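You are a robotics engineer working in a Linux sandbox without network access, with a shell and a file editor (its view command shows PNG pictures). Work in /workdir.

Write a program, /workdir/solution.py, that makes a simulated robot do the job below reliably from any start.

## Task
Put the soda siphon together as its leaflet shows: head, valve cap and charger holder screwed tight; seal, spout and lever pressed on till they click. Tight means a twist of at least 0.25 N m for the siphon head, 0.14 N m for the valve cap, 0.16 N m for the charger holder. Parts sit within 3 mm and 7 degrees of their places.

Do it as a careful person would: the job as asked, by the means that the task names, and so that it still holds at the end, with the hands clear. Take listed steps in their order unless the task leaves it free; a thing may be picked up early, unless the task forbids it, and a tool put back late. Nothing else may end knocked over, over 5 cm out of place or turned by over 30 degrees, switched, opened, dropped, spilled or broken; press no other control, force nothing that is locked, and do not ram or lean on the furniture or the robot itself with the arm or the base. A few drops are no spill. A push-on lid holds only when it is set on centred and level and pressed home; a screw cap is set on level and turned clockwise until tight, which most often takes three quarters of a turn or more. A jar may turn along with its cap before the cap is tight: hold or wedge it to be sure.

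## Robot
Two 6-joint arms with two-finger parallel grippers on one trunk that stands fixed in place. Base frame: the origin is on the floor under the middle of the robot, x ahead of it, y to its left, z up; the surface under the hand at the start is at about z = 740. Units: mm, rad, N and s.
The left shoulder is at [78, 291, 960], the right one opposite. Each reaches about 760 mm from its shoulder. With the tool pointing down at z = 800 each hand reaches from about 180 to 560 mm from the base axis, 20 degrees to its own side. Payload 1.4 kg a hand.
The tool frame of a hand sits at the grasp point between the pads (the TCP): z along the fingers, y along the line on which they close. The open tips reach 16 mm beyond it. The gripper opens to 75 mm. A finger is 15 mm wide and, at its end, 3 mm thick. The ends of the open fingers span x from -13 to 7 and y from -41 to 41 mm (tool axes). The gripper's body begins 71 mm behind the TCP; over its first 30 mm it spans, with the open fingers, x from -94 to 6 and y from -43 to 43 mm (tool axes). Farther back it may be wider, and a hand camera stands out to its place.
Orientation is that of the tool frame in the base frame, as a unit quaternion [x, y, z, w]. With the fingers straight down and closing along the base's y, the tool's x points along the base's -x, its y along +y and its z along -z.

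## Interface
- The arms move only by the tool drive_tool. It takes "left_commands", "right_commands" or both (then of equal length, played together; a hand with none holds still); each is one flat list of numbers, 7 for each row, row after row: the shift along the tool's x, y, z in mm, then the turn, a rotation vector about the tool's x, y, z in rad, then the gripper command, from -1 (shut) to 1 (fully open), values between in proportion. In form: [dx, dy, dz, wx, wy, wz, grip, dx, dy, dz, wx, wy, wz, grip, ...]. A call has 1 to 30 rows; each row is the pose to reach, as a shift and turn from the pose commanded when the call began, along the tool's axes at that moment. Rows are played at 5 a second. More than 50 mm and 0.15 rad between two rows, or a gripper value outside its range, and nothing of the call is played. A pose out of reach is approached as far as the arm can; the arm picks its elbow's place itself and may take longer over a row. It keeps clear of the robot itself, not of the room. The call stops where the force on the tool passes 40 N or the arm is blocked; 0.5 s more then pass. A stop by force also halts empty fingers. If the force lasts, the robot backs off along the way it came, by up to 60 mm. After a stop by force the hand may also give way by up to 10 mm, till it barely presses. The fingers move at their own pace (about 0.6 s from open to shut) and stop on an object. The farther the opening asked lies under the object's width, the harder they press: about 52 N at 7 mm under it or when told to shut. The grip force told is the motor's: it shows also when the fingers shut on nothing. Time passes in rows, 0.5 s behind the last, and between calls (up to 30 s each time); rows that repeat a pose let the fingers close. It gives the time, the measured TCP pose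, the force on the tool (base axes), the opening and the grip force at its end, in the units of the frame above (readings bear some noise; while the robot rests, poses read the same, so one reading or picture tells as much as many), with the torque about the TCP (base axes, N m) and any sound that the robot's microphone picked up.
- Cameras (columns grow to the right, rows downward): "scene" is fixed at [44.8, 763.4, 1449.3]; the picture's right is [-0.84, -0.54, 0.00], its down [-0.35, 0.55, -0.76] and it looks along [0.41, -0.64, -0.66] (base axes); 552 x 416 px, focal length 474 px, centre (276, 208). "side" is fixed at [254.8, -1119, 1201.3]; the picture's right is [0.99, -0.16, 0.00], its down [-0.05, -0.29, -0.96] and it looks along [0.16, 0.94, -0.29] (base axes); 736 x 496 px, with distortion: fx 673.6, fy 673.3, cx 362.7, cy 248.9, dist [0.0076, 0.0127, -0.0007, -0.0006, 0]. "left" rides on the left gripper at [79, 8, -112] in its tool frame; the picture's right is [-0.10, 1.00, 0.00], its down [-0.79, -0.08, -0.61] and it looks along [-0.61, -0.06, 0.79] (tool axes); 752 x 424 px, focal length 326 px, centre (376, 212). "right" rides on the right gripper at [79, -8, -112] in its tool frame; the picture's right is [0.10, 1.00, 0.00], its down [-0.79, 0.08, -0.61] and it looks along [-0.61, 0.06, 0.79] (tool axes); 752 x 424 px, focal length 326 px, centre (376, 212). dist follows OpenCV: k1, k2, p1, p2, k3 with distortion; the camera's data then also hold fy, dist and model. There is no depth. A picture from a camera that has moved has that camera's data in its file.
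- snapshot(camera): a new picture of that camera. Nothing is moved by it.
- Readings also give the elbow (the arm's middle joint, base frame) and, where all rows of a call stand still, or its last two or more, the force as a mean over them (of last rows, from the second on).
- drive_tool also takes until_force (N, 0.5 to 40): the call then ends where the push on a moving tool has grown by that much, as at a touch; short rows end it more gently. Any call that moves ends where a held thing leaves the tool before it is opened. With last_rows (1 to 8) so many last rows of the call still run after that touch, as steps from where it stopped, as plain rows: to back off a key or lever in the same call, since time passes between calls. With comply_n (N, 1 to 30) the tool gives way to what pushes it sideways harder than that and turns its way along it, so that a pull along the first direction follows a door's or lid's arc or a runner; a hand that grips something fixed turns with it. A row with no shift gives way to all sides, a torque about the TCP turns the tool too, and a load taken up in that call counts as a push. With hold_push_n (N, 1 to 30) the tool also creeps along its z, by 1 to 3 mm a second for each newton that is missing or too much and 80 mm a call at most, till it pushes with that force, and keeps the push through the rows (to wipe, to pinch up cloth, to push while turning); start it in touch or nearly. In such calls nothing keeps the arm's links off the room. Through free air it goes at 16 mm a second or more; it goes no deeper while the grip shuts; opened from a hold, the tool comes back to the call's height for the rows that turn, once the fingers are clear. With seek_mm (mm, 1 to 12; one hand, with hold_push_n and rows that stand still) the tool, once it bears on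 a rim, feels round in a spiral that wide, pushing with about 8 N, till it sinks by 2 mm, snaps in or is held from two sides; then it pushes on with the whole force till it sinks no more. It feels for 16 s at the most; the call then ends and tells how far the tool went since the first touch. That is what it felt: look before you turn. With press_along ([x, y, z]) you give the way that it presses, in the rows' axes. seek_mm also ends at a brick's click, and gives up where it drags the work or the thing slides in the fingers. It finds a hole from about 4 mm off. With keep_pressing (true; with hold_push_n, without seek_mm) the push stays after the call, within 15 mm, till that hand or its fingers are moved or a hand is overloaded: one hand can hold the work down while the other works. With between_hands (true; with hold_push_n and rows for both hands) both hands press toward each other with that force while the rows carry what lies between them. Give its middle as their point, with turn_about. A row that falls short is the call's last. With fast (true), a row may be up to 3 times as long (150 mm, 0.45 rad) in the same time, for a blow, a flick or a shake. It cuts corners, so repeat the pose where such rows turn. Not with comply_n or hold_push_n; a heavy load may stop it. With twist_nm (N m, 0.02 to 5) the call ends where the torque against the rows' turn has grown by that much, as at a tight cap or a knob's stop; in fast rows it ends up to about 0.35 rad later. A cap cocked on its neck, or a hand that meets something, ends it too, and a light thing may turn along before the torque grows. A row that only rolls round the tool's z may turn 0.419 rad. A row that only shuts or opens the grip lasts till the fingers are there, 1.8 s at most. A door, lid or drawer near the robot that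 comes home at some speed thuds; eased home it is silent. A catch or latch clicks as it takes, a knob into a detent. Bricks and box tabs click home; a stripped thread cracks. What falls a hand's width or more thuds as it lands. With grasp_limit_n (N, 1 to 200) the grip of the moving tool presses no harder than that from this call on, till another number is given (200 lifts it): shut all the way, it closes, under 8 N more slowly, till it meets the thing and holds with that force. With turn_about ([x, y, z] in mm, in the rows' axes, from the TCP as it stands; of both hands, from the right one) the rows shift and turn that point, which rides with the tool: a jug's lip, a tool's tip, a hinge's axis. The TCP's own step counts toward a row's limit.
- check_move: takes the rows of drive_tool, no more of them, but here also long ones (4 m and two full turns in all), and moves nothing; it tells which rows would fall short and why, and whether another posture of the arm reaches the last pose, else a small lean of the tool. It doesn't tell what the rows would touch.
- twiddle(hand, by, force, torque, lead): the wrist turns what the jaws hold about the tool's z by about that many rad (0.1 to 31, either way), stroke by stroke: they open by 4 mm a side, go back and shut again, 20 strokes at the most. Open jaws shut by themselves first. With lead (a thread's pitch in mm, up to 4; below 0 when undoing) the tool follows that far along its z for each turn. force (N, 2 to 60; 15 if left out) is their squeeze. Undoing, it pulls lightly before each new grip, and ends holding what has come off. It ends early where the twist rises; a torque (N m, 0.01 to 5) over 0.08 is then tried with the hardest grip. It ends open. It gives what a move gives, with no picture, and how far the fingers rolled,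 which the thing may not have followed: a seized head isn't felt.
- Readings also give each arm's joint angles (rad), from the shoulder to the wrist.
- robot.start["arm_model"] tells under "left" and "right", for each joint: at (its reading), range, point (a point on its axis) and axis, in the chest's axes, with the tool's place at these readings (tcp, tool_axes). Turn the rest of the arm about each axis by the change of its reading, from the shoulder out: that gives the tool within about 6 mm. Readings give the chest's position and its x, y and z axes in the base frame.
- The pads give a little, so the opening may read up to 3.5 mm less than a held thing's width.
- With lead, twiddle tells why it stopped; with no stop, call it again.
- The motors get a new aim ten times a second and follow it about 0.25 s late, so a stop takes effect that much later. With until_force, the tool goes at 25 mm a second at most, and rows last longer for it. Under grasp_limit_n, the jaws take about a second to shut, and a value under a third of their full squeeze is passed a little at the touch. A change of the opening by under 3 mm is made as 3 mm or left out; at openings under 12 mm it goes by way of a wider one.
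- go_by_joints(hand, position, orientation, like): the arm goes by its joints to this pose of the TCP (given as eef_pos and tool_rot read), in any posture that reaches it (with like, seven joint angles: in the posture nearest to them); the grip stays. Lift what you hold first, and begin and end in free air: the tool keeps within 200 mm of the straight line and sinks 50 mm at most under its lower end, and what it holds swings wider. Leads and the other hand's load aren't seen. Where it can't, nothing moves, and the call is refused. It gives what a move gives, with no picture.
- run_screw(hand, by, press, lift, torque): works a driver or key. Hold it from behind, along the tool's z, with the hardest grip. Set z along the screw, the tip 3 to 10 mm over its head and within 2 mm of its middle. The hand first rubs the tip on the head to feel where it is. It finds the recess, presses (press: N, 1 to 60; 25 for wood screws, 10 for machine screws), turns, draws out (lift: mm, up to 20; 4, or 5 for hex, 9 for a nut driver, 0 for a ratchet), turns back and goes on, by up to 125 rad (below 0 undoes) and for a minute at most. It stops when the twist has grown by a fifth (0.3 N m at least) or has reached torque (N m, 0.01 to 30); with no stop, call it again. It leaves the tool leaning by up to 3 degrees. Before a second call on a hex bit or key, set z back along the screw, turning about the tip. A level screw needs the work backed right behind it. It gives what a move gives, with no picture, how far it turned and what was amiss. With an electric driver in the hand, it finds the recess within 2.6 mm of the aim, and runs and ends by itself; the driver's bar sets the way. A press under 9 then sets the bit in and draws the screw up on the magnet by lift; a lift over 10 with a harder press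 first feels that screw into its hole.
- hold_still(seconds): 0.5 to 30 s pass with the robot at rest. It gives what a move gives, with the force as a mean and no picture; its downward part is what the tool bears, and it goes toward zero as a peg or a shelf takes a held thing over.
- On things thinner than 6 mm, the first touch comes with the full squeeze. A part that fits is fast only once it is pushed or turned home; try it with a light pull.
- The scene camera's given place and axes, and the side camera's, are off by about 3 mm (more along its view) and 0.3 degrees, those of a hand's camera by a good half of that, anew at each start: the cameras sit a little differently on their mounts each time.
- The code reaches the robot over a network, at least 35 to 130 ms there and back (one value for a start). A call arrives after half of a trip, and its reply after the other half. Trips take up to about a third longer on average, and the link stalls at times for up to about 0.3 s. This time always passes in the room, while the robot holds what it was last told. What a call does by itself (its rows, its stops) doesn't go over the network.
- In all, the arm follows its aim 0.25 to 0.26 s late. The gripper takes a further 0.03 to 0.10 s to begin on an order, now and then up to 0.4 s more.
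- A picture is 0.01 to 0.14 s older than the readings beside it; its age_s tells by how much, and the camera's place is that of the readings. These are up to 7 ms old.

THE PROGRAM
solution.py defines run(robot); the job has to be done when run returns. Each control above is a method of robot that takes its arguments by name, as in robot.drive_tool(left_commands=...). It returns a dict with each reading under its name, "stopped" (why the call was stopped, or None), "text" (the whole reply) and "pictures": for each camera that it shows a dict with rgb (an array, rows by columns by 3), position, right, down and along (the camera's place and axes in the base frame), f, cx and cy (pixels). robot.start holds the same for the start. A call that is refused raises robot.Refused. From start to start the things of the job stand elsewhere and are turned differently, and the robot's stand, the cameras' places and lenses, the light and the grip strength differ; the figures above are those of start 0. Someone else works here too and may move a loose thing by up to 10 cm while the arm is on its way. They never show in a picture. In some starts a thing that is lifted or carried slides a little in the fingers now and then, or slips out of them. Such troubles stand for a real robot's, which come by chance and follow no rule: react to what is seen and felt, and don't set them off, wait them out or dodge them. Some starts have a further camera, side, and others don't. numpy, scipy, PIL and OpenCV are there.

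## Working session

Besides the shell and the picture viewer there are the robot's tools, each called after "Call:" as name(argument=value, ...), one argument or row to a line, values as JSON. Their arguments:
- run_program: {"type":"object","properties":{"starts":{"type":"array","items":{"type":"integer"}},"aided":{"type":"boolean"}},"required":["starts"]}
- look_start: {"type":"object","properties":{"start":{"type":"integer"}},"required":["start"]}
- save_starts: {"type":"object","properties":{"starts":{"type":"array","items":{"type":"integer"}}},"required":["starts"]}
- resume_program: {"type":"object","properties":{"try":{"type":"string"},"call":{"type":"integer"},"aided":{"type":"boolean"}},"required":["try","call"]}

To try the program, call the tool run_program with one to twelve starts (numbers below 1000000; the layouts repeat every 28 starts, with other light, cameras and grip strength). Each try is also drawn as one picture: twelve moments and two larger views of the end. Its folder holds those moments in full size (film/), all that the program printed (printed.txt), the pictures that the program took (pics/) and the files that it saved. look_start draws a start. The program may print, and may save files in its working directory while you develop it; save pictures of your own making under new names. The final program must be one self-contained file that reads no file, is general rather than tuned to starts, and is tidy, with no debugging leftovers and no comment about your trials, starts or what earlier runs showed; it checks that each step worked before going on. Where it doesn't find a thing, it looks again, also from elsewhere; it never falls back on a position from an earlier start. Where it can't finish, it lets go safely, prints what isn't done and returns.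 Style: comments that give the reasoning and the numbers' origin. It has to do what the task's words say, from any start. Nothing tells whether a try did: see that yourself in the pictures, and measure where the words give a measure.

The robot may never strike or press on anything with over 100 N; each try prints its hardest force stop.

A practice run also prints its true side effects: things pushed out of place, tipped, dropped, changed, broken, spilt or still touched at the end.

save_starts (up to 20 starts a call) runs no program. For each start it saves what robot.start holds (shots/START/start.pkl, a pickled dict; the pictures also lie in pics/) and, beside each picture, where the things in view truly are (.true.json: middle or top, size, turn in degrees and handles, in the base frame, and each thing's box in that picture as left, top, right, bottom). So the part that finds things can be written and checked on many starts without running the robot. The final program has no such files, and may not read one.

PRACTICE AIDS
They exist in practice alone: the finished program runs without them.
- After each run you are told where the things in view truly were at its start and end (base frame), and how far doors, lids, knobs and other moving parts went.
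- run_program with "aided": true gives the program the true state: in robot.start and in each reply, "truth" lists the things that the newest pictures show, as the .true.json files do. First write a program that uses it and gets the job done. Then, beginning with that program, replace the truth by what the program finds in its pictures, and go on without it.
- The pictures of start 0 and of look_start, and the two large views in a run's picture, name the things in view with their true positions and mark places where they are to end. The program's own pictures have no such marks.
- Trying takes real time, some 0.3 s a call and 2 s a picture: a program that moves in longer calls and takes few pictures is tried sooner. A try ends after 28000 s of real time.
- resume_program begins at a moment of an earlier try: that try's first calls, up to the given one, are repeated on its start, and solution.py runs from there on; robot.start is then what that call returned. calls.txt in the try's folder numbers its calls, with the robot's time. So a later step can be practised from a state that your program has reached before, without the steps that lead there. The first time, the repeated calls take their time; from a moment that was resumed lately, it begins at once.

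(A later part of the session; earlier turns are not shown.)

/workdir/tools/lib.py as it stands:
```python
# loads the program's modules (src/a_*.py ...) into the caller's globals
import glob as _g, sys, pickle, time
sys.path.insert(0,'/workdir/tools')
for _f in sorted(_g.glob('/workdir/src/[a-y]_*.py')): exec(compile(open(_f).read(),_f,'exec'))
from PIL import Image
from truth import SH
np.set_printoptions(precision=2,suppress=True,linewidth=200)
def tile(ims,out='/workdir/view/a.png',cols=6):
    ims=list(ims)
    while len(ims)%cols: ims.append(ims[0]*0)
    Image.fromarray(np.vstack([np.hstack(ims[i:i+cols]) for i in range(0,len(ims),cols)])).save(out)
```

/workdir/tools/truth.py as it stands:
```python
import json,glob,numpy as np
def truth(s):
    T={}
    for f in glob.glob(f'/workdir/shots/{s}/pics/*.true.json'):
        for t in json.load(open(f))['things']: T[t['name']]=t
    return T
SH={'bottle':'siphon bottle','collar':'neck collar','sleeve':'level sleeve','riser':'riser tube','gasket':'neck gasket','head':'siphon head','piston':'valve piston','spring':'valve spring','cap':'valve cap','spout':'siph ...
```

```bash
cd /workdir; cat src/h_plans.py
```

```text
# ---------------------------------------------------------------------------
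# Where each part goes, and how to hold it on the way
# ---------------------------------------------------------------------------

@dataclass
class Seat:
    parent: str
    T: np.ndarray  # the fitted part's pose on its parent
    entry: float  # how far above that it first meets anything
    rim: float = -99.0  # the height on the fitted part that fingers have to stay above
    loose: float = 0.0  # how far above its place it stands till it is screwed or pressed home


SEATS = {
    "collar": Seat("bottle", shift(z=157.8), 27.2),
    "sleeve": Seat("bottle", shift(z=129), 56, 56),
    "riser": Seat("bottle", shift(z=15.8), 172.3, 172.3),
    "gasket": Seat("bottle", shift(z=191.2), 5, -2, 1.5),
    "head": Seat("bottle", shift(z=171), 28, loose=9),
    "piston": Seat("head", shift(z=40), 22, 22),
    "spring": Seat("head", shift(z=47.5), 28, 14.5),
    "cap": Seat("head", shift(z=52), 12, loose=4.5),
    "spout": Seat("head", pose(SPOUT_PIN) @ shift(z=40) @ turn("z", 180), 11.5, 0, 3),
    "seal": Seat("head", pose(INLET) @ shift(z=40), 9.5, 8.7, 3),
    "charger": Seat("head", pose(INLET) @ shift(z=40), 9.7),
    "holder": Seat("head", pose(INLET) @ shift(z=40), 64, loose=6),
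    "lever": Seat("head", pose(LEVER_PIN) @ shift(z=40) @ turn("z", -90), 11.5, 0, 3),
}


@dataclass
class Hold:
    """A place where a part can be gripped."""
    frame: np.ndarray  # on the part, midway between the pads; they close along its y
    width: float
    round: bool = True  # whether they may as well close along any other line square to its z
    cost: float = 0.0


HOLDS = {
    "bottle": [Hold(shift(z=175), 35.2)],
    "collar": [Hold(shift(z=6), 56), Hold(shift(z=9), 56, cost=0.5)],
    "sleeve": [Hold(shift(z=57.4), 34.8), Hold(shift(z=46), 24.6, cost=1)],
    "riser": [Hold(shift(z=173.8), 31.6), Hold(shift(z=148), 8, cost=1)],
    "gasket": [Hold(shift(z=5), 34), Hold(shift(z=7), 34, cost=0.5)],
    "head": [Hold(shift(z=52), 22.4)],
    "piston": [Hold(shift(z=31), 4.8), Hold(shift(z=17), 4.8, cost=1)],
    "spring": [Hold(shift(z=12.5), 11.4), Hold(shift(z=15), 11.4)],
    "cap": [Hold(shift(z=9), 32)],
    "spout": [Hold(shift(z=10), 15.4)],
    "seal": [Hold(shift(z=10), 19), Hold(shift(z=11.7), 19)],
    "charger": [Hold(shift(z=46), 17.6), Hold(shift(z=53), 17.6, cost=0.5)],
    "holder": [Hold(shift(z=48), 29.6)],
    "lever": [Hold(shift(z=38), 15.8), Hold(shift(z=20), 15.8), Hold(shift(62, 0, 40.6) @ turn("x", 90), 6.4, False, 1)],
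}

PLAY = 7.0  # between each open finger and the part
BACK = 45.0  # the straight approach to a grasp
HOVER = 10.0  # above a part's entry, where the way through free air ends
SPINS = ROUND | {"head"}  # these may be set down turned any way about their own axis


@dataclass
class Grasp:
    hand: str
    T: np.ndarray  # the tool's pose on the part
    hold: Hold
    cost: float = 0.0

    @property
    def opening(self):
        return min(self.hold.width + 2 * PLAY, OPEN)


@dataclass
class Family:
    """Grasps between which a held part changes by no more than a spin that doesn't matter."""
    hold: Hold
    cost: float
    poses: np.ndarray


@functools.cache
def families(name):
    """All grasps in which the fingers meet a part only where they should."""
    found, (heights, backs, thick) = [], np.array(FINGER_SECTIONS[::-1]).T
    for hold, lean, depth in itertools.product(HOLDS[name], range(-170, 181, 10), (9, 6, 3.5)):
        poses = (hold.frame @ spins(10 if hold.round else 180) @ turn("y", -lean) @ DOWN @ shift(-1, 0, depth - 16))
        tried = poses[:1] if name in ROUND else poses
        x, y, z = np.moveaxis((SHAPES[name].skin - tried[:, None, :3, 3]) @ tried[:, :3, :3], -1, 0)
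        between = (x < 7) & (z < 17) & (x > np.interp(z, heights, backs) - 1)
        out = np.abs(y) - hold.width / 2
        bad = (between & (out > 0.5) & (out < PLAY + np.interp(z, heights, thick) + 3)) | ((z < -60) & (x < 15) & (x > -105))
        poses = poses[np.broadcast_to(~bad.any(axis=1), len(poses))]
        found += [Family(hold, hold.cost + (9 - depth) / 5, group)
                  for group in ([poses] if name in SPINS else poses[:, None]) if len(group)]
    return found


def strain(q, margin=0.05):
    """The cost of postures so near a limit of the arm."""
    spare = leeway(q)
    return np.where(spare < margin, np.inf, 25 * np.maximum(0.35 - spare, 0) ** 2)


def crowding(clearance, margin=2.5):
    return np.inf if clearance < margin else (NEAR - clearance) ** 2 / 60


def cheapest(costs, further, tries):
    """The least sum of a cost and a further one that is slow to reckon, and its index; None if all are infinite.

    It gives up after so many tries once something will do, else after five times as many.
    """
    best, chosen = np.inf, None
    for count, index in enumerate(np.argsort(costs)):
        if costs[index] >= best or count >= tries * (5 if chosen is None else 1):
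            break
        cost = costs[index] + further(index)
        if cost < best:
            best, chosen = cost, index
    return best, chosen


def release_height(name, T, width):
    """How far above its seat a part has to be let go, so that the fingers stay off the rim."""
    points = apply(T, hand_points("left", round(width), False)[0])
    tips = points[np.linalg.norm(points[:, :2], axis=1) < 22, 2].min(initial=999)
    return max(SEATS[name].rim + 1 - tips, SEATS[name].loose)


class Station:
    """A pose in which a part is taken or left, with what that costs in each of some families of grasps.

    A subclass tells which poses the tool passes through there, and what else speaks against a grasp.
    A plan keeps full margins; once the part is in hand, a small share of them has to do.
    """

    def __init__(self, planner, rooms, name, T, kinds, share=1.0):
        self.planner, self.rooms, self.name, self.T, self.kinds, self.known = planner, rooms, name, T, kinds, {}
        self.share, self.around = share, planner.bodies(name, *SIDE)
        self.starts = np.cumsum([0] + [len(family.poses) for family in kinds])
        self.poses = np.concatenate([family.poses for family in kinds])
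        bias = self.bias() + np.repeat(planner.whim(len(kinds)), np.diff(self.starts))
        fine, self.costs = np.isfinite(bias), {hand: bias.copy() for hand in rooms}
        way = self.way(fine)
        for hand, costs in self.costs.items():
            costs[fine] += strain(planner.posture(hand, way), 0.07 * share - 0.02).max(axis=0, initial=0)
        self.rough = np.array([np.minimum.reduceat(costs, self.starts[:-1]) for costs in self.costs.values()])

    def least(self, extra=0.0):
        """The cost of the best grasp of all, given extra costs by hand and family."""
        hands, count = list(self.rooms), len(self.kinds)
        return cheapest((self.rough + extra + [family.cost for family in self.kinds]).ravel(), lambda index: (
            self.best(hands[index // count], index % count)[0] - self.rough.flat[index]), 8)[0]

    def hidden(self, hand, T):
        """Whether something else stands between the hand's camera and its fingertips, which would then work blindly."""
        eye, tips = apply(T @ shift(z=-18), camera_mount(hand)[:3, 3]), apply(T, (0, 0, 8))
        return cast(self.around, eye, unit(tips - eye)[None])[0][0] < math.dist(eye, tips) - 15

    def best(self, hand, kind):
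        """The cost and the tool's pose on the part for the best of a family, the things around allowed for."""
        def further(index):
            clearance = NEAR
            for T in self.way([self.starts[kind] + index])[:, 0]:
                opening = min(self.kinds[kind].hold.width + 2 * self.play, OPEN)
                clearance = min(clearance, self.rooms[hand].clearance(T, self.planner.posture(hand, T), opening))
                if clearance < 2.5 * self.share:
                    break
            cost = crowding(clearance, 2.5 * self.share)
            return cost if np.isinf(cost) else cost + 4 * self.hidden(hand, self.T @ self.poses[self.starts[kind] + index])

        if (hand, kind) not in self.known:
            cost, index = cheapest(self.costs[hand][self.starts[kind]:self.starts[kind + 1]], further, 4)
            self.known[hand, kind] = cost, None if index is None else self.kinds[kind].poses[index]
        return self.known[hand, kind]


class OnTable(Station):
    play = PLAY

    def bias(self):
        """Best are fingers that point down and close on a level line."""
        tools = self.T @ self.poses
        slant, down = np.abs(tools[:, 2, 1]), -tools[:, 2, 2]
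        tips = tools[:, 2] @ (6, 0, 16, 1)
        fine = (down > 0.25 * self.share) & (slant < 0.7 - 0.1 * self.share) & (tips > TABLE + 0.7 * self.share)
        return np.where(fine, 3 * slant + 2 * (1 - down), np.inf)

    def way(self, which):
        tools = self.T @ self.poses[which]
        return np.array([tools, tools @ shift(z=-BACK / 2), tools @ shift(z=-BACK), shift(z=25) @ tools])


class OnSeat(Station):
    play = 3.0

    def bias(self):
        self.low = np.repeat([release_height(self.name, family.poses[0], family.hold.width) for family in self.kinds],
                             np.diff(self.starts))
        # The part has to be well inside its seat's mouth before it is let go.
        seat = SEATS[self.name]
        highest = max((seat.rim if seat.rim > 0 else seat.entry) - 1.5 - 3 * self.share, seat.loose)
        return np.where(self.low <= highest, self.low / 15, np.inf)

    def way(self, which):
        tools, entry = self.T @ self.poses[which], SEATS[self.name].entry
        low = tools.copy()
        low[:, 2, 3] += self.low[which] + 3
        return np.array([low, low @ shift(z=-15), low @ shift(z=-35), shift(z=entry / 2 + HOVER) @ tools,
                         shift(z=entry + HOVER) @ tools])


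def rough_transfer(start, end):
    """Hands by families: the cost of taking a part from one station to another, the things around left aside."""
    return start.rough + end.rough + [family.cost for family in start.kinds]


def transfer(start, end):
    """The best grasp that takes a part from one station to another, or None."""
    hands, count = list(start.rooms), len(start.kinds)

    def further(index):
        row, kind = divmod(index, count)
        there = end.best(hands[row], kind)[0] - end.rough[row, kind]
        return there if np.isinf(there) else there + start.best(hands[row], kind)[0] - start.rough[row, kind]

    cost, index = cheapest(rough_transfer(start, end).ravel(), further, 30)
    if index is not None:
        hand, kind = hands[index // count], index % count
        return Grasp(hand, start.best(hand, kind)[1], start.kinds[kind].hold, cost)


class Planner(Arms):
    def __init__(self, robot):
        super().__init__(robot)
        self.setbacks = 0

    def whim(self, count):
        """Costs by chance, which grow with each setback in a step, so that what failed isn't just repeated."""
        return 0.5 * max(self.setbacks - 1, 0) * self.chance.random(count)

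    def seat(self, name):
        return self.pose(SEATS[name].parent) @ SEATS[name].T

    def height(self, name):
        """How far a part is above its seat."""
        return (inv(self.seat(name)) @ self.pose(name))[2, 3]

    def rooms(self, *but):
        """What each arm has to keep clear of while the other is parked."""
        return {hand: Room(self, hand, OTHER[hand], *but) for hand in SIDE}

    def free_spots(self, name):
        """Places on bare table with room for a thing, well apart, the best first."""
        inland = CELL * (cv2.distanceTransform(np.uint8(self.vacant), cv2.DIST_L2, 5) - 0.5)
        free = cKDTree(np.vstack([apply(self.pose(other), SHAPES[other].skin)[:, :2]
                                  for other in self.things() if other != name])).query(PLACES)[0]
        radius = 45 if name == "bottle" else SHAPES[name].radius
        costs = np.maximum(65 + radius - free, 0) ** 2 / 900
        costs += np.linalg.norm((PLACES - (320 if name == "bottle" else 390, 0)) * (1, 0.8), axis=2) / 40
        if name == "bottle":
            # Up at the head, the fingers can point down only within 385 mm of a shoulder.
            costs += np.maximum(np.linalg.norm(np.abs(PLACES) - shoulder("left")[:2], axis=2) - 370, 0) / 15
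        costs[(np.minimum(free, inland) < radius + 15) | (PLACES[..., 0] < 250)] = np.inf
        while np.isfinite(costs).any():
            spot = PLACES.reshape(-1, 2)[costs.argmin()]
            costs[np.linalg.norm(PLACES - spot, axis=2) < 90] = np.inf
            yield spot

    def plan(self, name, share=1.0, good=6):
        """The grasp in which to lift a part, and the station to set it down at first if no good grasp also fits it."""
        rooms, kinds = self.rooms(), families(name)
        here = OnTable(self, rooms, name, self.pose(name), kinds, share)
        seat = OnSeat(self, rooms, name, self.seat(name), kinds, share)
        direct = transfer(here, seat)
        if direct and direct.cost < good:
            return direct, None
        rooms = self.rooms(name)
        stops = [OnTable(self, rooms, name, resting(name, tilt, *spot, degrees), kinds)
                 for spot in itertools.islice(self.free_spots(name), 5) for tilt in SETTLED[name]
                 for degrees in ([0] if name in SPINS and tilt % 180 == 0 else range(0, 360, 30))]

        def further(index):
            legs = transfer(here, stops[index]), transfer(stops[index], seat)
            return sum(leg.cost if leg else np.inf for leg in legs) - rough[index]

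        rough = np.array([rough_transfer(here, stop).min() + rough_transfer(stop, seat).min() for stop in stops])
        cost, index = cheapest(rough, further, 6)
        # Setting a part down on the way has to be worth it.
        if index is None or (direct and direct.cost < cost / 2 + 3):
            return direct, None
        return transfer(here, stops[index]), stops[index]

    def view(self, hand, spot, radius, across, drop=0):
        """Takes a hand's camera to see a spot well, at a wide angle to other lines of sight; tells whether it could."""
        # A large thing is seen from farther off, and one on the table also from higher up, clear of its neighbours.
        low = spot[2] < TABLE + 60
        others, wide, steepness = self.bodies(*SIDE), max(radius - 35, 0) / 3 + 6 * low, 55 if low else 30
        worker = gripper(OTHER[hand], shift(z=-min(drop, 12)) @ self.pose(OTHER[hand]), self.opening[OTHER[hand]])
        targets = spot + np.mgrid[-1:2, -1:2, -1:2].reshape(3, -1).T * (radius / 2, radius / 2, 5)
        # The spot is put in the upper half of the picture, which the fingers leave free.
        fars, holds = zip(*[(far, shift(z=-far) @ turn("z", roll) @ turn("x", -up) @ turn("y", aside)
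                             @ inv(camera_mount(hand))) for far in np.array((150, 190, 240, 310)) + 9 * wide
                            for roll in range(0, 360, 30) for aside, up in ((0, 14), (-20, 12), (20, 12))])
        poses, costs = [], []
        for around, down in itertools.product(range(0, 360, 15), (12, 22, 35, 50, 65)):
            sight = turn("z", around) @ turn("y", 90 + down)
            eye = spot - 200 * sight[:3, 2]
            rays, lengths = unit(targets - eye), np.linalg.norm(targets - eye, axis=1)
            hidden = (cast(others, eye, rays)[0] < lengths - 2 * radius) | (cast(worker, eye, rays)[0] < lengths)
            cost = 5 * hidden.mean() + abs(down - steepness) / (30 if low else 50)
            cost += sum(2.5 * (unit(line[:2]) @ unit(sight[:2, 2])) ** 2 for line in across)
            poses.extend(pose(spot) @ sight @ holds)
            costs.extend(cost + np.array(fars) / 80)
        room, postures = Room(self, hand, drop=drop), self.posture(hand, np.array(poses))

        def further(index):
            clearance = room.clearance(poses[index], postures[index], OPEN, True) - wide
            return np.inf if clearance < 18 else max(35 - clearance, 0) / 20

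        costs = costs + strain(postures, 0.1) + self.whim(len(costs))
        for _ in range(4):
            if (index := cheapest(costs, further, 200)[1]) is None:
                break
            try:
                self.travel(hand, poses[index], OPEN, (20, 20))
                return True
            except NoWay:
                costs[np.abs(postures - postures[index]).max(axis=1) < 0.6] = np.inf
        return False
```

```bash
cd /workdir; cat src/g_motion.py src/b_parts.py; cat src/z_debug.py
```

```text
# ---------------------------------------------------------------------------
# Keeping clear of things, and moving
# ---------------------------------------------------------------------------

class Trouble(Exception):
    """A step didn't go as it should. The caller makes things safe and tries again."""


class NoWay(Trouble):
    """An arm can't get to where it should, and hasn't set out."""


BALL = unit(Shape(box(ROBOT, (-1, 1), (-1, 1), (-1, 1)), step=0.6).skin)
LEVERS = np.array([750, 700, 500, 300, 230, 150])  # the most that a point of the hand moves per rad of each joint
NEAR, FAR = 14.0, 50.0  # clearance beyond this doesn't matter to a hand at work, and to one on its way
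PARKED = (300, 430, 1030, 30, 14)


def aimed(hand, x, y, z, yaw, lean):
    """A tool pose of the left hand, or its mirror image for the right one."""
    return shift(x, SIDE[hand] * y, z) @ turn("z", SIDE[hand] * yaw) @ turn("y", -lean) @ DOWN


@functools.cache
def hand_points(hand, opening, coarse):
    """Points over a hand and the margin that each needs: none at the fingertips, 6 mm from the palm back."""
    points = np.vstack([apply(T, shape.skin) for shape, T in gripper(hand, pose(), opening)])
    tips = points[:, 2] > -25
    points = np.vstack([thinned(points[tips], 6 if coarse else 2.5), thinned(points[~tips], 14 if coarse else 10)])
    return points, np.interp(points[:, 2], (-70, -15), (6, 0))


class Room:
    """All that one arm and its load have to keep clear of, as a cloud of points. The other may yet sink by drop."""

    def __init__(self, sight, hand, *but, drop=0):
        self.sight, self.hand, other = sight, hand, OTHER[hand]
        names = [name for name in sight.things() if name not in but]
        clouds = {name: apply(sight.pose(name), SHAPES[name].skin) for name in names}
        load = [clouds.pop(name) for name in names if sight.root(name) == hand]
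        self.load = thinned(apply(inv(sight.pose(hand)), np.vstack(load)), 5) if load else np.zeros((0, 3))
        if other not in but:
            arm = np.vstack([apply(sight.pose(other), hand_points(other, round(sight.opening[other]), False)[0])]
                            + [middle + radius * BALL for middle, radius in zip(*limbs(other, sight.q[other]))]
                            + [clouds.pop(name) for name in names if sight.root(name) == other])
            clouds[other] = np.vstack([arm - sunk * UP for sunk in np.linspace(0, drop, math.ceil(drop / 15) + 1)])
        self.tree = cKDTree(np.vstack([TRUNK.skin, *clouds.values()]))

    def clearance(self, T, q, opening, travelling=False):
        """The least distance to anything. The table and the load count only for a travelling arm."""
        (points, margins), (middles, radii) = hand_points(self.hand, round(opening), travelling), limbs(self.hand, q)
        if travelling:
            points, margins = np.vstack([points, self.load]), np.r_[margins, np.zeros(len(self.load))]
        points = apply(T, points)
        above, far = min(points[:, 2].min(), (middles[:, 2] - radii).min()) - self.sight.floor, FAR if travelling else NEAR
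        gaps = [far, (self.tree.query(points, distance_upper_bound=far + 6)[0] - margins).min(),
                (self.tree.query(middles)[0] - radii).min(), above / 2 if travelling else far * (above > 0.7)]
        if points[:, 0].min() < 220 + far:
            # The robot goes by its readings, and keeps some 20 mm between its trunk and the hand as if that were open.
            read = apply(chain(self.hand, q)[0], hand_points(self.hand, OPEN, True)[0])
            gaps.append(TRUNK_TREE.query(read, distance_upper_bound=far + 20)[0].min() - 20)
        return min(gaps)

    def clearance_at(self, q):
        T = self.sight.corrected(self.hand, chain(self.hand, q)[0], error_terms(self.hand, q))
        return self.clearance(T, q, self.sight.opening[self.hand], True)

    def route(self, start, end, margins):
        """Joint angles to pass through on a short way that keeps clear, less only near its ends.

        It is sought once for each of the margins, among ever more postures.
        """
        ends = [(q, self.clearance_at(q) - 1.5) for q in (start, end)]
        inmost = min(100, outreach(start) - 10, outreach(end) - 10)

        def slack(q):
            needed = min(margin, *[spare + margin / 400 * np.abs(q - at) @ LEVERS for at, spare in ends])
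            return min(self.clearance_at(q) - needed, outreach(q) - inmost)

        def passable(a, b):
            if any(slack(a + (b - a) * share) < 0 for share in (0.15, 0.5, 0.85, 0.05, 0.3, 0.7)):
                return False
            way, length = 0, np.abs(b - a) @ LEVERS + 1e-6
            while way < length:
                spare = slack(a + (b - a) * way / length)
                if spare < 0:
                    return False
                way += spare + 8
            return True

        nodes, fresh, chance = [start, end], [joints(self.hand, aimed(self.hand, *PARKED))], self.sight.chance
        for q, up, back in itertools.product((start, end), (0, 60, 140), (0, 30, 70)):
            fresh.append(joints(self.hand, shift(z=up) @ chain(self.hand, q)[0] @ shift(z=-back)))
        known = {}
        for margin in margins:
            # The wrist's joints may meet their stops 0.1 rad before their readings do.
            nodes += [q for q in np.clip(fresh, JOINT_LOW + 0.14, JOINT_HIGH - 0.14)
                      if q[2] > FOREARM_BEND + 0.15 and chain(self.hand, q)[0][0, 3] > 170 and slack(q) > 0]
            cost = np.linalg.norm((np.array(nodes)[:, None] - nodes) * LEVERS, axis=2) + 80
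            while True:
                total, before = dijkstra(cost, indices=1, return_predecessors=True)
                if np.isinf(total[0]):
                    break
                path = [0]
                while path[-1] != 1:
                    path.append(before[path[-1]])
                # The first and the last leg are the likeliest to be barred.
                legs = list(zip(path, path[1:]))
                for i, j in [legs[0], legs[-1][::-1], *legs[1:-1]]:
                    key = (min(i, j), max(i, j), margin)
                    if key not in known:
                        known[key] = passable(nodes[i], nodes[j])
                    if not known[key]:
                        cost[i, j] = cost[j, i] = np.inf
                        break
                else:
                    return [nodes[i] for i in path]
            fresh = [start + (end - start) * share + chance.normal(0, 0.2 if share in (0, 1) else 0.4, 6)
                     for share in (*[0, 1] * 10, *chance.random(15))]
        raise NoWay(f"there is no clear way for the {self.hand} arm")


class Arms(Sight):
    """Moves the hands to where they are truly wanted, as far as the arms' errors are known."""

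    def __init__(self, robot):
        super().__init__()
        self.robot, self.grip, self.chance = robot, dict.fromkeys(SIDE, OPEN), np.random.default_rng(0)
        self.force = {hand: np.zeros(3) for hand in SIDE}  # what each hand is made to push with
        self.floor = TABLE + 185  # till the table has been seen, the bottle may stand anywhere
        self.clicked = False
        self.take(robot.start)

    def take(self, reply):
        self.last = reply
        self.clicked |= any(sound in reply.get("heard", "") for sound in ("snap", "click"))
        for hand in SIDE:
            T = pose(reply[hand + "_eef_pos"], Rotation.from_quat(reply[hand + "_tool_rot"]).as_matrix())
            self.note(hand, T, np.delete(reply[hand + "_joint angles"], 2))
            self.opening[hand] = reply[hand + "_gripper_width"]
        return reply

    def snap(self, hand):
        return self.develop(hand, self.robot.snapshot(camera=hand)["pictures"][hand])

    def play(self, hand, readings, force=None, **options):
        """Sends the tool through poses as it reads them, and changes its push to a force on the way.

        The poses count from the present reading, so a sag or a push stays.
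        """
        forces = np.linspace(self.force[hand], self.force[hand] if force is None else force, len(readings) + 1)
        sent, *goals = [leading(hand, T, push) for T, push in zip([self.read[hand], *readings], forces)]
        grip = 2 * self.grip[hand] / OPEN - 1
        rows = [float(value) for T in inv(sent) @ goals for value in (*T[:3, 3], *rotvec(T), grip)]
        reply = self.take(self.robot.drive_tool(**{hand + "_commands": rows}, **options))
        # After a stop the robot commands the pose that it reads, which ends any push.
        self.force[hand] = forces[-1] * (not reply["stopped"])
        return reply

    def bear(self, hand, force):
        """Pushes with a force on what the hand touches or holds."""
        return self.play(hand, [self.read[hand]] * (2 + int(np.linalg.norm(force - self.force[hand]) / 3)), force)

    def follow(self, hand, way, pace):
        """Follows a way (from 0..1 to a reading) at so many mm a row, easing in and out; nothing may stop it."""
        marks = [way(share) for share in np.linspace(0, 1, 9)]
        steps = np.array([gap(a, b) for a, b in zip(marks, marks[1:])]).reshape(-1, 2, 3)
        count = int(8 * (np.linalg.norm(steps, axis=2) / (pace, 0.0028 * pace)).max() * np.pi / 2) + 1
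        shares = np.r_[(1 - np.cos(np.linspace(0, np.pi, count + 1))) / 2, 1]
        for rows in np.array_split(np.arange(1, len(shares)), len(shares) // 24 + 1):
            poses = np.array([way(share) for share in shares[rows[0] - 1:rows[-1] + 1]])
            reply = self.play(hand, poses[1:])
            if reply["stopped"]:
                raise Trouble(f"the {hand} arm was stopped")
            if np.linalg.norm(gap(self.read[hand], poses[-1])[:3]) > 25:
                # The soft wrist may be held back by centimetres without a stop; the rows are then taken back.
                if "out of reach" not in reply["text"]:
                    self.play(hand, self.read[hand] @ inv(poses[-1]) @ poses[-2::-1])
                raise Trouble(f"the {hand} arm was held back")

    def slide(self, hand, goal, pace=20.0):
        """Moves the tool along a straight line."""
        start = self.pose(hand)
        if min(leeway(self.posture(hand, blend(start, goal, share))) for share in (0.5, 1)) < -0.03:
            raise Trouble(f"the {hand} arm can't reach where it should")
        self.follow(hand, lambda share: self.reading_for(hand, blend(start, goal, share)), pace)

    def withdraw(self, hand, far):
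        """Draws the tool straight back, as much of the way as the arm can."""
        goals = self.pose(hand) @ np.array([shift(z=-back) for back in np.linspace(0, far, 8)])
        self.slide(hand, goals[np.cumprod(leeway(self.posture(hand, goals[1:])) > -0.015).sum()])

    def step(self, hand, way, pace=3.0, **options):
        """Shifts the tool from where it was last sent, without turning it."""
        count = min(int(np.linalg.norm(way) / pace) + 1, 28)
        shares = [*np.arange(1, count + 1) / count, 1]
        return self.play(hand, [pose(share * np.array(way)) @ self.read[hand] for share in shares], **options)

    def spin(self, hand, middle, degrees, **options):
        """Turns the tool clockwise about an upright axis; tells how far it went."""
        start = self.pose(hand)
        self.play(hand, [self.reading_for(hand, pose(middle) @ turn("z", -a) @ pose(-middle) @ start)
                         for a in np.linspace(0, degrees, int(abs(degrees) / 6) + 2)[1:]], **options)
        return -math.degrees(gap(start, self.pose(hand))[5])

    def settle(self, hand, goal, point=(0, 0, 12), within=0.5):
        """Brings a point of the tool near its goal.

        Friction lets each move land some 0.4 mm off by chance, so only a share of each miss is made up for.
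        """
        for _ in range(6):
            miss = apply(goal, point) - apply(self.pose(hand), point)
            if np.linalg.norm(miss * (1, 1, 0.6)) < within:
                break
            self.step(hand, miss * np.interp(np.linalg.norm(miss), (1, 3), (0.5, 0.9)))

    def travel(self, hand, goal, opening=None, margins=(20, 20, 20, 13, 13, 13, 9, 9)):
        """Takes the tool to a goal by a way that is clear, and sets the fingers at whichever end there is room."""
        end, room = joints(hand, self.reading_for(hand, goal)), Room(self, hand)
        if leeway(end) < -0.02:
            raise NoWay(f"the {hand} arm can't reach where it should")
        here, behind = (room.clearance_at(joints(hand, self.read[hand] @ shift(z=-back))) for back in (0, 35))
        if not len(room.load) and here < 8 and behind > here + 3:
            self.withdraw(hand, 35)
        if opening and opening != self.grip[hand] and room.clearance(self.pose(hand), self.q[hand], opening, True) > 8:
            self.fingers(hand, opening)
        for b in room.route(joints(hand, self.read[hand]), end, margins)[1:]:
            a = joints(hand, self.read[hand])
            self.follow(hand, lambda share: chain(hand, a + (b - a) * share)[0], 40.0)
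        if opening and opening != self.grip[hand]:
            self.fingers(hand, opening)

    def fingers(self, hand, opening, **options):
        self.grip[hand] = min(opening, OPEN)
        self.play(hand, [self.read[hand]] * 3, **options)


# ---------------------------------------------------------------------------
# The parts. Each is drawn upright as it is fitted, its origin at the middle of its lower end.
# Sizes (mm) were measured by fitting these outlines to close pictures from several sides.
# ---------------------------------------------------------------------------

NOTHING, BLUE, RED, ORANGE, YELLOW, BRASS, GREEN, BLACK, WHITE, SLATE, METAL, THREAD, WOOD, PAPER, ROBOT = range(15)


def tube(colour, radius, a, b):
    """A round rod from a to b."""
    length = math.dist(a, b)
    return Lathe(colour, [(0, 0), (radius, 0), (radius, length), (0, length)], a, np.subtract(b, a), creases=False)


def head_arm(degrees, length, half_width, rounding):
    """One of the three flat arms of the head, with rounded corners at its end."""
    plan = [(10, half_width)] + [(length - rounding * (1 - math.cos(a)), half_width - rounding * (1 - math.sin(a)))
                                 for a in np.radians([0, 30, 60, 90])]
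    corners = [(x, side * y, z) for x, y in plan for side in (-1, 1) for z in (29.2, 39.95)]
    return Block(GREEN, apply(turn("z", degrees), corners))


def head_pin(at):
    return Lathe(BRASS, [(0, 40), (3.8, 40), (3.8, 49.6), (2.9, 51.4), (0, 51.4)], at)


INLET, SPOUT_PIN, LEVER_PIN = (51.4, 0, 0), (-37.7, 0, 0), (0, 32.6, 0)
SPOUT_PATH = [(0, 0, 20), (0, 0, 26.2), (4.9, 0, 31.8), (29, 0, 32.6), (47, 0, 7.9)]

SHAPES = {
    "bottle": Shape(ring(BLACK, 0, 44.6, 0, 17),
                    Lathe(METAL, [(0, 1), (44, 1), *[(17 + 27 * math.cos(a), 119.5 + 38.3 * math.sin(a))
                                                     for a in np.radians(range(0, 91, 15))], (0, 157.8)], creases=False),
                    ring(METAL, 12.9, 17.6, 157.8, 171), ring(THREAD, 12.9, 17.7, 171, 185), step=7),
    "collar": Shape(ring(BLUE, 18.5, 28, 0, 9)),
    "sleeve": Shape(Lathe(WHITE, [(8.7, 0), (12.3, 0), (12.3, 56), (17.4, 56), (17.4, 59.1), (8.7, 59.1), (8.7, 0)])),
    "riser": Shape(Lathe(YELLOW, [(0, 0), (4, 0), (4, 157.5), (8.4, 172.3), (15.8, 172.3), (15.8, 175.4), (4.9, 175.4),
                                  (4.7, 178.3), (3.3, 180), (0, 180)])),
    "gasket": Shape(ring(RED, 5.7, 17, 0, 5.9)),
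    "head": Shape(Lathe(GREEN, [(0, 26), (18.5, 26), (18.5, 0), (23.2, 0), (23.2, 40), (0, 40)]),
                  ring(BRASS, 6.7, 11.2, 40, 62), ring(BRASS, 9.9, 13.3, 40, 49.2, INLET),
                  head_pin(SPOUT_PIN), head_pin(LEVER_PIN),
                  head_arm(0, 64.1, 14.1, 7), head_arm(180, 48.3, 11.3, 5), head_arm(90, 42.1, 8.5, 6), step=4),
    "piston": Shape(Lathe(BRASS, [(0, 0), (6.3, 0), (6.3, 6.7), (2.4, 6.7), (2.4, 33), (1.8, 35.6), (0, 35.6)]), step=3),
    "spring": Shape(ring(METAL, 4.4, 5.6, 0, 12.8), step=3),
    "cap": Shape(Lathe(BLACK, [(12, 0), (16, 0), (16, 15), (3.3, 15), (3.3, 12.5), (12, 12.5), (12, 0)]), step=4),
    "spout": Shape(Lathe(METAL, [(0, 14), (4, 14), (4, 0), (7.7, 0), (7.7, 20), (0, 20)]),
                   *[tube(METAL, 4.2, a, b) for a, b in zip(SPOUT_PATH, SPOUT_PATH[1:])], step=4),
    "seal": Shape(ring(ORANGE, 4.3, 9.5, 0, 9.7), step=3),
    "charger": Shape(Lathe(SLATE, [(0, 0), (4.2, 0), (4.2, 9.8), (8.9, 18), (8.9, 55.6), (7.4, 61), (4.4, 64),
                                   (0, 64)]), step=4),
    "holder": Shape(Lathe(GREEN, [(0, 69), (11.2, 68.9), (11.2, 12), (14.2, 11.9), (14.2, 0), (17.3, 0), (17.3, 12.3),
                                  (14.8, 12.4), (14.8, 68), (10, 73), (0, 73)])),
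    "lever": Shape(Lathe(BLACK, [(0, 14), (4, 14), (4, 0), (7.9, 0), (7.9, 44), (0, 44)]),
                   Block(BLACK, [(x, side * w, z) for x, w in ((0, 7), (73, 10.3), (77, 6.2))
                                 for side in (-1, 1) for z in (37.4, 43.8)]), step=4),
    # Not parts, but in the way: the draining block, and the A3 leaflet that leans back by 27 degrees.
    "block": Shape(box(WOOD, (-90, 90), (-28, 28), (0, 38)), step=8),
    "leaflet": Shape(Block(PAPER, [(x + d, y, z) for x, z in ((0, 0), (134, 265)) for d in (0, 2) for y in (-210, 210)]),
                     step=14),
}

ROUND = set(SHAPES) - {"head", "spout", "lever", "block", "leaflet"}

# How each may rest on the table, as its turn about its x axis; the usual way first. The odd angles
# are those of a part lying on its wide end and its narrow one.
RESTS = {
    "bottle": [0], "collar": [0], "sleeve": [0, 84.8, 180], "riser": [86], "gasket": [0], "head": [0],
    "piston": [0, 98.4], "spring": [0, 90], "cap": [0, 180, 90], "spout": [92, -92], "seal": [0, 90],
    "charger": [0, 90], "holder": [92.6, 0], "lever": [90, -90], "block": [0], "leaflet": [0],
}

# The rests in which a part may be set down on its way: it stays put, and can be taken up again.
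SETTLED = {name: RESTS[name] if name in ("spout", "lever") else RESTS[name][:1] for name in RESTS} | {
    "sleeve": [0, 84.8], "charger": [90], "holder": [92.6, 0], "cap": [0, 90], "piston": [0, 98.4]}


def lowest(name, T):
    return apply(T, SHAPES[name].skin)[:, 2].min()


def resting(name, tilt, x, y, degrees):
    """The pose of a thing on the table with its middle over (x, y)."""
    T = turn("z", degrees) @ turn("x", tilt)
    middle = apply(T, SHAPES[name].middle)
    return shift(x - middle[0], y - middle[1], TABLE - lowest(name, T)) @ T


# ======================= development harness (not part of the final program) =======================
import pickle, time, base64, zlib, traceback
from PIL import Image
np.set_printoptions(precision=2, suppress=True, linewidth=220)
TRUE = {'bottle':'siphon bottle','collar':'neck collar','sleeve':'level sleeve','riser':'riser tube','gasket':'neck gasket','head':'siphon head','piston':'valve piston','spring':'valve spring','cap':'valve cap','spout':'siphon spout','seal':'inlet seal','charger':'gas charger','holder':'charger holder','lever':'siphon lever'}
LOG = open('log.txt', 'w', buffering=1) if 'OFFLINE' not in globals() else None
CALLS = LOG and open('calls.pkl', 'wb')
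def log(*a):
    if LOG: print(*a, file=LOG)

class Spy:
    def __init__(s, robot, n=0): s.r, s.n, s.start, s.Refused, s.truth = robot, n, robot.start, robot.Refused, {}
    def __getattr__(s, k):
        f = getattr(s.r, k)
        def call(**kw):
            s.n += 1; r = f(**kw)
            if r.get('time_s', 0) > 3900: raise SystemError('time cap')
            for t in r.get('truth') or []: s.truth[t['name']] = t
            if k != 'snapshot' and 'time_s' in r:
                h = kw.get('hand') or ('left' if 'left_commands' in kw else 'right'); c = kw.get(h + '_commands', [])
                pickle.dump((s.n, k, kw, {a: b for a, b in r.items() if a not in ('pictures', 'truth')}), CALLS); CALLS.flush()
                extra = [l for l in r['text'].split('\n') if l and not l.startswith(('left_', 'right_', 'time_s', 'chest', 'left joints allow', 'right joints allow'))]
                log(f"  #{s.n} {r['time_s']:.1f} {k[:5]} {h[0]} n{len(c)//7}", np.array(c[-7:]), {a: b for a, b in kw.items() if 'commands' not in a} or '', '->', r[h + '_eef_pos'], 'F', r[h + '_ft_force'], 'M', r[h + '_ft_torque'], 'w', r[h + '_gripper_width'], r[h + '_gripper_force'], extra or '')
            return r
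        return call

_see = Sight.see
def see(self, picture, names, others=True):
    before = {n: (self.pose(n), self.spread(n, self.recall(picture))) for n in self.things()}; T0 = picture.T
    seen = _see(self, picture, names, others)
    if LOG and others:
        n = getattr(picture, 'n', self.robot.n); self.recall(picture); im = cv2.resize(picture.rgb, None, fx=2, fy=2, interpolation=cv2.INTER_CUBIC)
        for name in self.things():
            o = Outline(picture, SHAPES[name], self.pose(name), self.bodies(name))
            for u in o.uv * 2 + 0.5: cv2.circle(im, (int(u[0] * 16), int(u[1] * 16)), 8, {True: (0, 255, 0), False: (255, 0, 255), None: (0, 200, 255)}[seen.get(name)], -1, cv2.LINE_AA, 4)
        Image.fromarray(picture.rgb).save(f'r{n:04d}.png'); Image.fromarray(im[::-1, ::-1]).save(f'o{n:04d}.jpg', quality=85)
        held = [m for m in self.things() if self.parent[m] in SIDE]
        log(f'  #{n} look {picture.hand[0]}', 'seen', ' '.join(m.upper() if m in names else m[:3] for m in seen if seen[m]), '| MISSED' * (not all(seen.values())), *[m.upper() if m in names else m[:3] for m in seen if not seen[m]],
            *[f'| {m} rel {offs(self, m)} sd {np.sqrt(np.diag(self.spread(m, SEATS[m].parent))) * (1, 1, 1, 57, 57, 57)}' for m in held if m in SEATS])
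        pickle.dump((picture.hand, picture.T, {m: self.pose(m) for m in self.things()}, {h: (self.pose(h), self.opening[h]) for h in SIDE}, seen, T0, before, np.median(self.whites[picture.hand], axis=0)), open(f'o{n:04d}.pkl', 'wb'))
    return seen
Sight.see = see
_snap = Arms.snap
def snap(self, hand):
    p = _snap(self, hand); p.n = self.robot.n; return p
Arms.snap = snap

def offs(self, m):
    D = inv(pose(self.seat(m)[:3, 3])) @ self.pose(m)
    return np.r_[D[:3, 3], np.degrees(D[:2, 2])]

def tr(self, *names):
    return {n: (t['centre'], t['foot_top_z'], t['tilt'], t['yaw']) for n in names if (t := self.robot.truth.get(TRUE[n]))}

def checkpoint(self, tag):
    d = {k: v for k, v in self.__dict__.items() if k not in ('robot', 'last', 'album', 'latest', 'chance')}
    d['held'] = {h: g and g.__dict__ for h, g in self.held.items()}
    pickle.dump((self.robot.n, d), open(f'cp_{tag}.pkl', 'wb')); log('CHECKPOINT', tag, self.robot.n)

def start(robot, cls):
    if 'RESUME' in globals():
        n, d = pickle.loads(zlib.decompress(base64.b64decode(RESUME[min(RESUME, key=lambda t: abs(t - robot.start['time_s']))]))); self = cls(Spy(robot, n)); self.__dict__.update(d); self.take(robot.start)
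        self.held = {h: g and Hold(**g) for h, g in self.held.items()}
        return self
    return cls(Spy(robot))

def brief(f):
    def run(robot):
        try: f(robot)
        except Exception as e:
            log(traceback.format_exc()); print('EXC', repr(e), [f'{x.name}:{x.lineno}' for x in traceback.extract_tb(e.__traceback__)][-4:])
    return run

_lower = Fitter.lower
def lower(self, name, goal, aside):
    o = offs(self, name); ok = _lower(self, name, goal, aside); log('PECK', name, ok, 'aim', np.array(aside)[:2], 'from', o, 'to', offs(self, name)); return ok
Fitter.lower = lower

def traced(cls, name, tag=False):
    f = getattr(cls, name)
    def g(self, *a, **k):
        if tag and LOG: checkpoint(self, f'{self.robot.n}_{name}_{a[0] if a else ""}')
        log('>>', name, *[x for x in a if isinstance(x, (str, int, float, np.integer))]); t = time.time()
        try: r = f(self, *a, **k)
        except Trouble as e: log('!!', name, e); raise
        if name in ('tighten', 'push', 'sits'): log('<<', name, r, self.clicked)
        if name in ('release', 'screw', 'press'): log('<<', name, a[0], offs(self, a[0]).round(1), 'yaw', round(heading((inv(self.seat(a[0])) @ self.pose(a[0]))[:3, 0]), 1), tr(self, a[0], 'head'))
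        return r
    setattr(cls, name, g)
for _n in 'watch survey inspect seek pick set_down carry sits turn_siphon tighten straighten push orient back_off recover release'.split(): traced(Job, _n)
for _n in 'mount insert screw press move_bottle'.split(): traced(Job, _n, True)
```

```bash
cd /workdir; ls runs | tail -12; R=$(ls -d runs/046*2902*); grep -n '^>>\|^!!\|^<<\|PECK' $R/log.txt | cut -c1-200 | sed -n 1,200p | grep -v 'watch\|CHECKP' | awk 'NR>25 && NR<120'
```

```text
045_start2893
045_start2894
046_start2895
046_start2896
046_start2897
046_start2898
046_start2899
046_start2900
046_start2901
046_start2902
046_start2903
046_start2904
196:>> orient riser
197:>> pick riser
217:>> set_down riser
227:>> pick riser
247:>> carry riser
257:>> insert riser
280:PECK riser False aim [0. 0.] from [  0.77   0.32 177.04  -0.03   0.18] to [  0.34  -0.21 125.38  -0.05   0.22]
289:PECK riser False aim [-0.21  0.19] from [ -0.31  -0.11 140.03   0.13   0.26] to [ -2.16   1.95 114.37   0.68  -0.13]
297:PECK riser False aim [ 0.03 -0.39] from [ -1.87   0.18 127.42   0.32  -0.19] to [ -0.7   -0.27 113.73   0.32  -0.19]
344:PECK riser True aim [0.3  0.38] from [  0.16   0.35 177.78   0.    -0.01] to [0.11 0.26 9.11 0.01 0.05]
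347:>> release riser
350:>> sits riser
353:<< sits True False
354:<< release riser [ 0.3  0.1 -0.2  0.1  0. ] yaw 27.6 {'riser': ([383.0, -79.0, 846.0], [756.0, 935.0], 0, 37.0), 'head': ([721.0, -359.0, 771.0], [740.0, 802.0], 0, -3.0)}
356:>> mount gasket
357:>> orient gasket
358:>> pick gasket
373:>> carry gasket
381:>> insert gasket
395:PECK gasket True aim [0. 0.] from [-0.37  1.1   8.74  0.09 -0.33] to [ 0.5  -0.44  1.07 -0.18  0.14]
398:>> release gasket
401:>> sits gasket
419:<< sits False False
420:!! release the gasket doesn't sit as it should
421:!! mount the gasket doesn't sit as it should
422:>> back_off
425:>> recover
427:>> mount gasket
428:>> sits gasket
436:<< sits False False
437:>> orient gasket
438:>> pick gasket
450:>> carry gasket
458:>> insert gasket
469:PECK gasket True aim [0. 0.] from [ 0.94 -1.1   8.39 -0.28  0.26] to [ 0.49  0.31  4.07 -0.18  0.25]
483:PECK gasket True aim [-0.21  0.19] from [-0.19 -0.44  9.68  0.1   0.05] to [-0.85  0.12  3.69  0.2   0.07]
495:PECK gasket True aim [ 0.03 -0.39] from [-0.54 -0.64  8.92  0.19  0.24] to [-0.8  -0.98  4.23  0.29  0.24]
512:PECK gasket True aim [0.3  0.38] from [-0.09 -0.33  9.78 -0.13 -0.18] to [ 0.21  0.55  3.48 -0.36 -0.19]
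515:>> release gasket
518:>> sits gasket
521:<< sits True False
522:<< release gasket [ 0.3  0.2  2.2  0.8 -0.1] yaw 17.1 {'gasket': ([383.0, -78.0, 936.0], [933.0, 939.0], 1, -17.0), 'head': ([721.0, -359.0, 771.0], [740.0, 802.0], 0, -3.0)}
524:>> mount head
525:>> orient head
526:>> pick head
543:>> carry head
551:>> insert head
570:PECK head False aim [0. 0.] from [ 1.78  2.21 32.68 -0.19 -0.53] to [ 0.93  0.77 13.68 -0.06 -0.38]
587:PECK head True aim [-0.21  0.19] from [-3.09  0.3  26.94  0.39  0.68] to [-0.28 -0.45  8.97  0.12  0.39]
590:>> release head
593:>> sits head
596:<< sits True False
597:<< release head [ 0.2 -0.3  8.7 -0.3  0.6] yaw 1.8 {'head': ([391.0, -69.0, 951.0], [920.0, 982.0], 0, 6.0)}
599:>> screw head
694:>> tighten right 0.25
705:<< tighten (12.73547468756036, True) False
710:<< screw head [ 0.4 -0.1 -0.4 -0.3  0.3] yaw 1.7 {'head': ([389.0, -67.0, 942.0], [911.0, 973.0], 0, 12.0)}
712:>> mount piston
713:>> orient piston
714:>> pick piston
728:>> carry piston
734:>> insert piston
754:PECK piston True aim [0. 0.] from [-1.03  0.11 25.56  0.05  0.35] to [0.04 0.16 4.59 0.14 0.36]
757:>> release piston
760:>> sits piston
763:<< sits True False
764:<< release piston [-0.4  0.6  0.9  0.2 -0.1] yaw -40.0 {'piston': ([382.0, -78.0, 969.0], [951.0, 987.0], 0, 46.0), 'head': ([389.0, -67.0, 942.0], [911.0, 973.0], 0, 12.0)}
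766:>> mount spring
767:>> orient spring
768:>> pick spring
784:>> carry spring
791:>> insert spring
811:PECK spring True aim [0. 0.] from [-0.15  0.38 31.86  0.2   0.25] to [ 0.27  0.65 11.13 -0.16  0.27]
814:>> release spring
817:>> sits spring
820:<< sits True False
821:<< release spring [ 0.   0.   0.  -0.3  0.3] yaw 121.4 {'spring': ([381.0, -79.0, 965.0], [959.0, 972.0], 0, 135.0), 'head': ([389.0, -67.0, 942.0], [911.0, 973.0], 0, 12.0)}
823:>> mount cap
824:>> orient cap
825:!! mount there is no way to take the cap
826:>> back_off
829:>> recover
830:>> seek cap
831:>> inspect cap
839:>> mount cap
840:>> orient cap
841:>> pick cap
859:>> carry cap
866:>> insert cap
880:PECK cap False aim [0. 0.] from [ 1.22  0.95 16.55 -0.48  0.  ] to [ 0.63  0.22 10.08 -0.36  0.03]
894:PECK cap True aim [-0.21  0.19] from [-0.29  0.1  16.72 -0.31  0.04] to [-0.33  0.57  4.96  0.12  0.27]
897:>> release cap
900:>> sits cap
903:<< sits True False
```

```bash
cd /workdir; cat tools/fake.py; cat tools/lg.sh tools/st.sh tools/build.py
```

```text
# a kinematic stand-in for planning tests: perfect arms, things where the truth says
exec(open('/workdir/tools/lib.py').read())
from truth import truth
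def world(s,cls=None):
    class F(cls or Job):
        def is_table(self,spot,r): return True
    self=F.__new__(F); Sight.__init__(self); self.grip=dict.fromkeys(SIDE,OPEN); self.floor=TABLE; self.held=dict.fromkeys(SIDE); self.album=[]; self.setbacks=0; self.chance=np.random.default_rng(0); self.clicked=False; self.seated=set(); self.presumed=set(); self.done=[]; self.strayed=set()
    for h in SIDE: T=aimed(h,*PARKED); self.note(h,T,joints(h,T))
    t=truth(s); self.vacant=PLACES[...,0]>200
    for m in list(SH)+['block','leaflet']:
        tt=t.get(SH.get(m,{'block':'draining block'}.get(m,m)))
        if not tt: continue
        x,y=tt['centre'][:2]; a=tt['yaw']; tilt=RESTS[m][0]
        if m=='leaflet': self.add(m,None,shift(x,y,TABLE)@turn('z',a+90)@shift(x=-67),np.zeros((6,6))); continue
        if m=='spout': tilt,a=-92,a+177
        if m=='lever': tilt=-90
        if m in('sleeve','charger') and tt['tilt']>45: tilt=RESTS[m][1]
        self.add(m,None,resting(m,tilt,x,y,a),np.zeros((6,6)))
    return self
def load(cp,cls=None):
    import glob
    run,tag=cp.split('/'); n,d=pickle.load(open(sorted(glob.glob(f'/workdir/runs/{run}*/cp_{tag}.pkl'))[0],'rb'))
    self=world(0,cls); self.__dict__.update(d); self.vacant=d.get('top',self.vacant); self.held={h:g and Hold(**g) for h,g in self.held.items()}; return self
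def why(w,name):
    rooms,kinds=w.rooms(),families(name)
    here,seat=OnTable(w,rooms,name,w.pose(name),kinds),OnSeat(w,rooms,name,w.seat(name),kinds)
    print(name,len(kinds),'families')
    for r,h in enumerate(SIDE):
        for k,f in enumerate(kinds):
            if np.isfinite(here.rough[r,k]+seat.rough[r,k]): print(h,k,f.hold.frame[:3,3],'lean',round(angle(f.poses[0][:3,2],-UP)),'c',round(f.cost,1),'low',seat.low[seat.starts[k]].round(1),'rough',here.rough[r,k].round(1),seat.rough[r,k].round(1),'best',round(here.best(h,k)[0],1),round(seat.best(h,k)[0],1))
def replies(run):
    import glob
    f=open(glob.glob(f'/workdir/runs/{run}*/calls.pkl')[0],'rb'); out={}
    try:
        while True: n,k,kw,r=pickle.load(f); out[n]=r
    except EOFError: return out
def picture(w,run,n):
    "the picture of call n, developed by the belief w"
    import glob
    d=glob.glob(f'/workdir/runs/{run}*')[0]; R=replies(run); w.take(R[max(k for k in R if k<n)]); hand=pickle.load(open(f'{d}/o{n:04d}.pkl','rb'))[0]
    return w.develop(hand,dict(rgb=np.array(Image.open(f'{d}/r{n:04d}.png').convert('RGB')),f=326.2,cx=376,cy=212))
def draw(w,pic,names=None,k=1):
    w.recall(pic); im=cv2.resize(pic.rgb,None,fx=k,fy=k,interpolation=cv2.INTER_CUBIC)
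    for m in names or w.things():
        for u in Outline(pic,SHAPES[m],w.pose(m),w.bodies(m)).uv*k+(k-1)/2: cv2.circle(im,(int(u[0]*16),int(u[1]*16)),10,(255,0,255),-1,cv2.LINE_AA,4)
    return im[::-1,::-1]
def verbose(w):
    m0=w.match
    def match(p,name,slack=0.):
        f,H=m0(p,name,slack); print('  match',p.hand,name,slack,'n',len(f.outline),'shown %.2f edges %.2f col %.2f off2 %.1f'%(f.outline.shown,f.edges,f.colour,f.off@f.off),f.good,gap(w.pose(name),f.T)*(1,1,1,57,57,57)); return f,H
    w.match=match
def staged(s,upto,spot=None):
    "layout s with the bottle moved and all parts before upto fitted"
    w=world(s); r=w.rooms(); k=families('bottle'); here=OnTable(w,r,'bottle',w.pose('bottle'),k)
    for spot in [spot] if spot else itertools.islice(w.free_spots('bottle'),4):
        if transfer(here,OnTable(w,r,'bottle',shift(*spot,TABLE),k)): w.local['bottle']=shift(*spot,TABLE); break
    for m in SEATS:
        if m==upto: break
        w.add(m,SEATS[m].parent,SEATS[m].T,np.zeros((6,6))); w.seated.add(m); w.done.append(m)
    return w
#!/bin/bash
# lg.sh RUN from to : compact log
awk -v a=$2 -v b=$3 '{if (match($0,/^  #[0-9]+/)) n=substr($0,4,RLENGTH-3)+0; if (n>=a && n<=b) print}' /workdir/runs/$1*/log.txt | sed -E 's/ +/ /g; s/\[ /[/g; s/ drive//; s/ sd \[.*//; s/(seen)( (block|leaflet))*/\1/' | cut -c1-${4:-170}
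#!/bin/bash
# st.sh RUN 'from pattern' 'to pattern' [lines] : steps, pecks and looks
grep -E '^(>>|<<|!!|PECK)|look|heard|stopped' runs/$1*/log.txt | sed -E 's/ +/ /g; s/\[ /[/g; s/ sd \[.*//; s/ (blo|lea|hol|sea|cap|lev|pis|col|hea|ris|gas)\b//g; s/aim \[[^]]*\] //' | awk -v a="$2" -v b="$3" '$0~a{p=1} $0~b{p=0} p' | cut -c1-${5:-140} | head -${4:-40}
# build.py [experiment.py] [run/cp_tag ...]  -> solution.py (dev);  build.py final -> solution.py without the harness
import sys,glob,pickle,zlib,base64,re
a=sys.argv[1:]; s=''.join(open(f).read() for f in sorted(glob.glob('/workdir/src/[a-y]_*.py')))
if a!=['final']:
    s+=open('/workdir/src/z_debug.py').read(); R={}
    for x in a:
        if x.endswith('.py'): s+='\n'+open(x).read()
        else:
            f=glob.glob(f'/workdir/runs/{x}*.pkl')[0]; n=int(re.search(r'cp_(\d+)',f)[1]); d=f.rsplit('/',1)[0]
            t=[float(m[2]) for l in open(d+'/log.txt') if (m:=re.match(r'  #(\d+) ([\d.]+) ',l)) and int(m[1])<=n][-1]
            R[t]=base64.b64encode(zlib.compress(open(f,'rb').read())); print(d[14:],'resume at call',n,'t',t)
    if R: s+='\nRESUME=%r\n'%R
open('/workdir/solution.py','w').write(s); compile(s,'solution.py','exec')
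```

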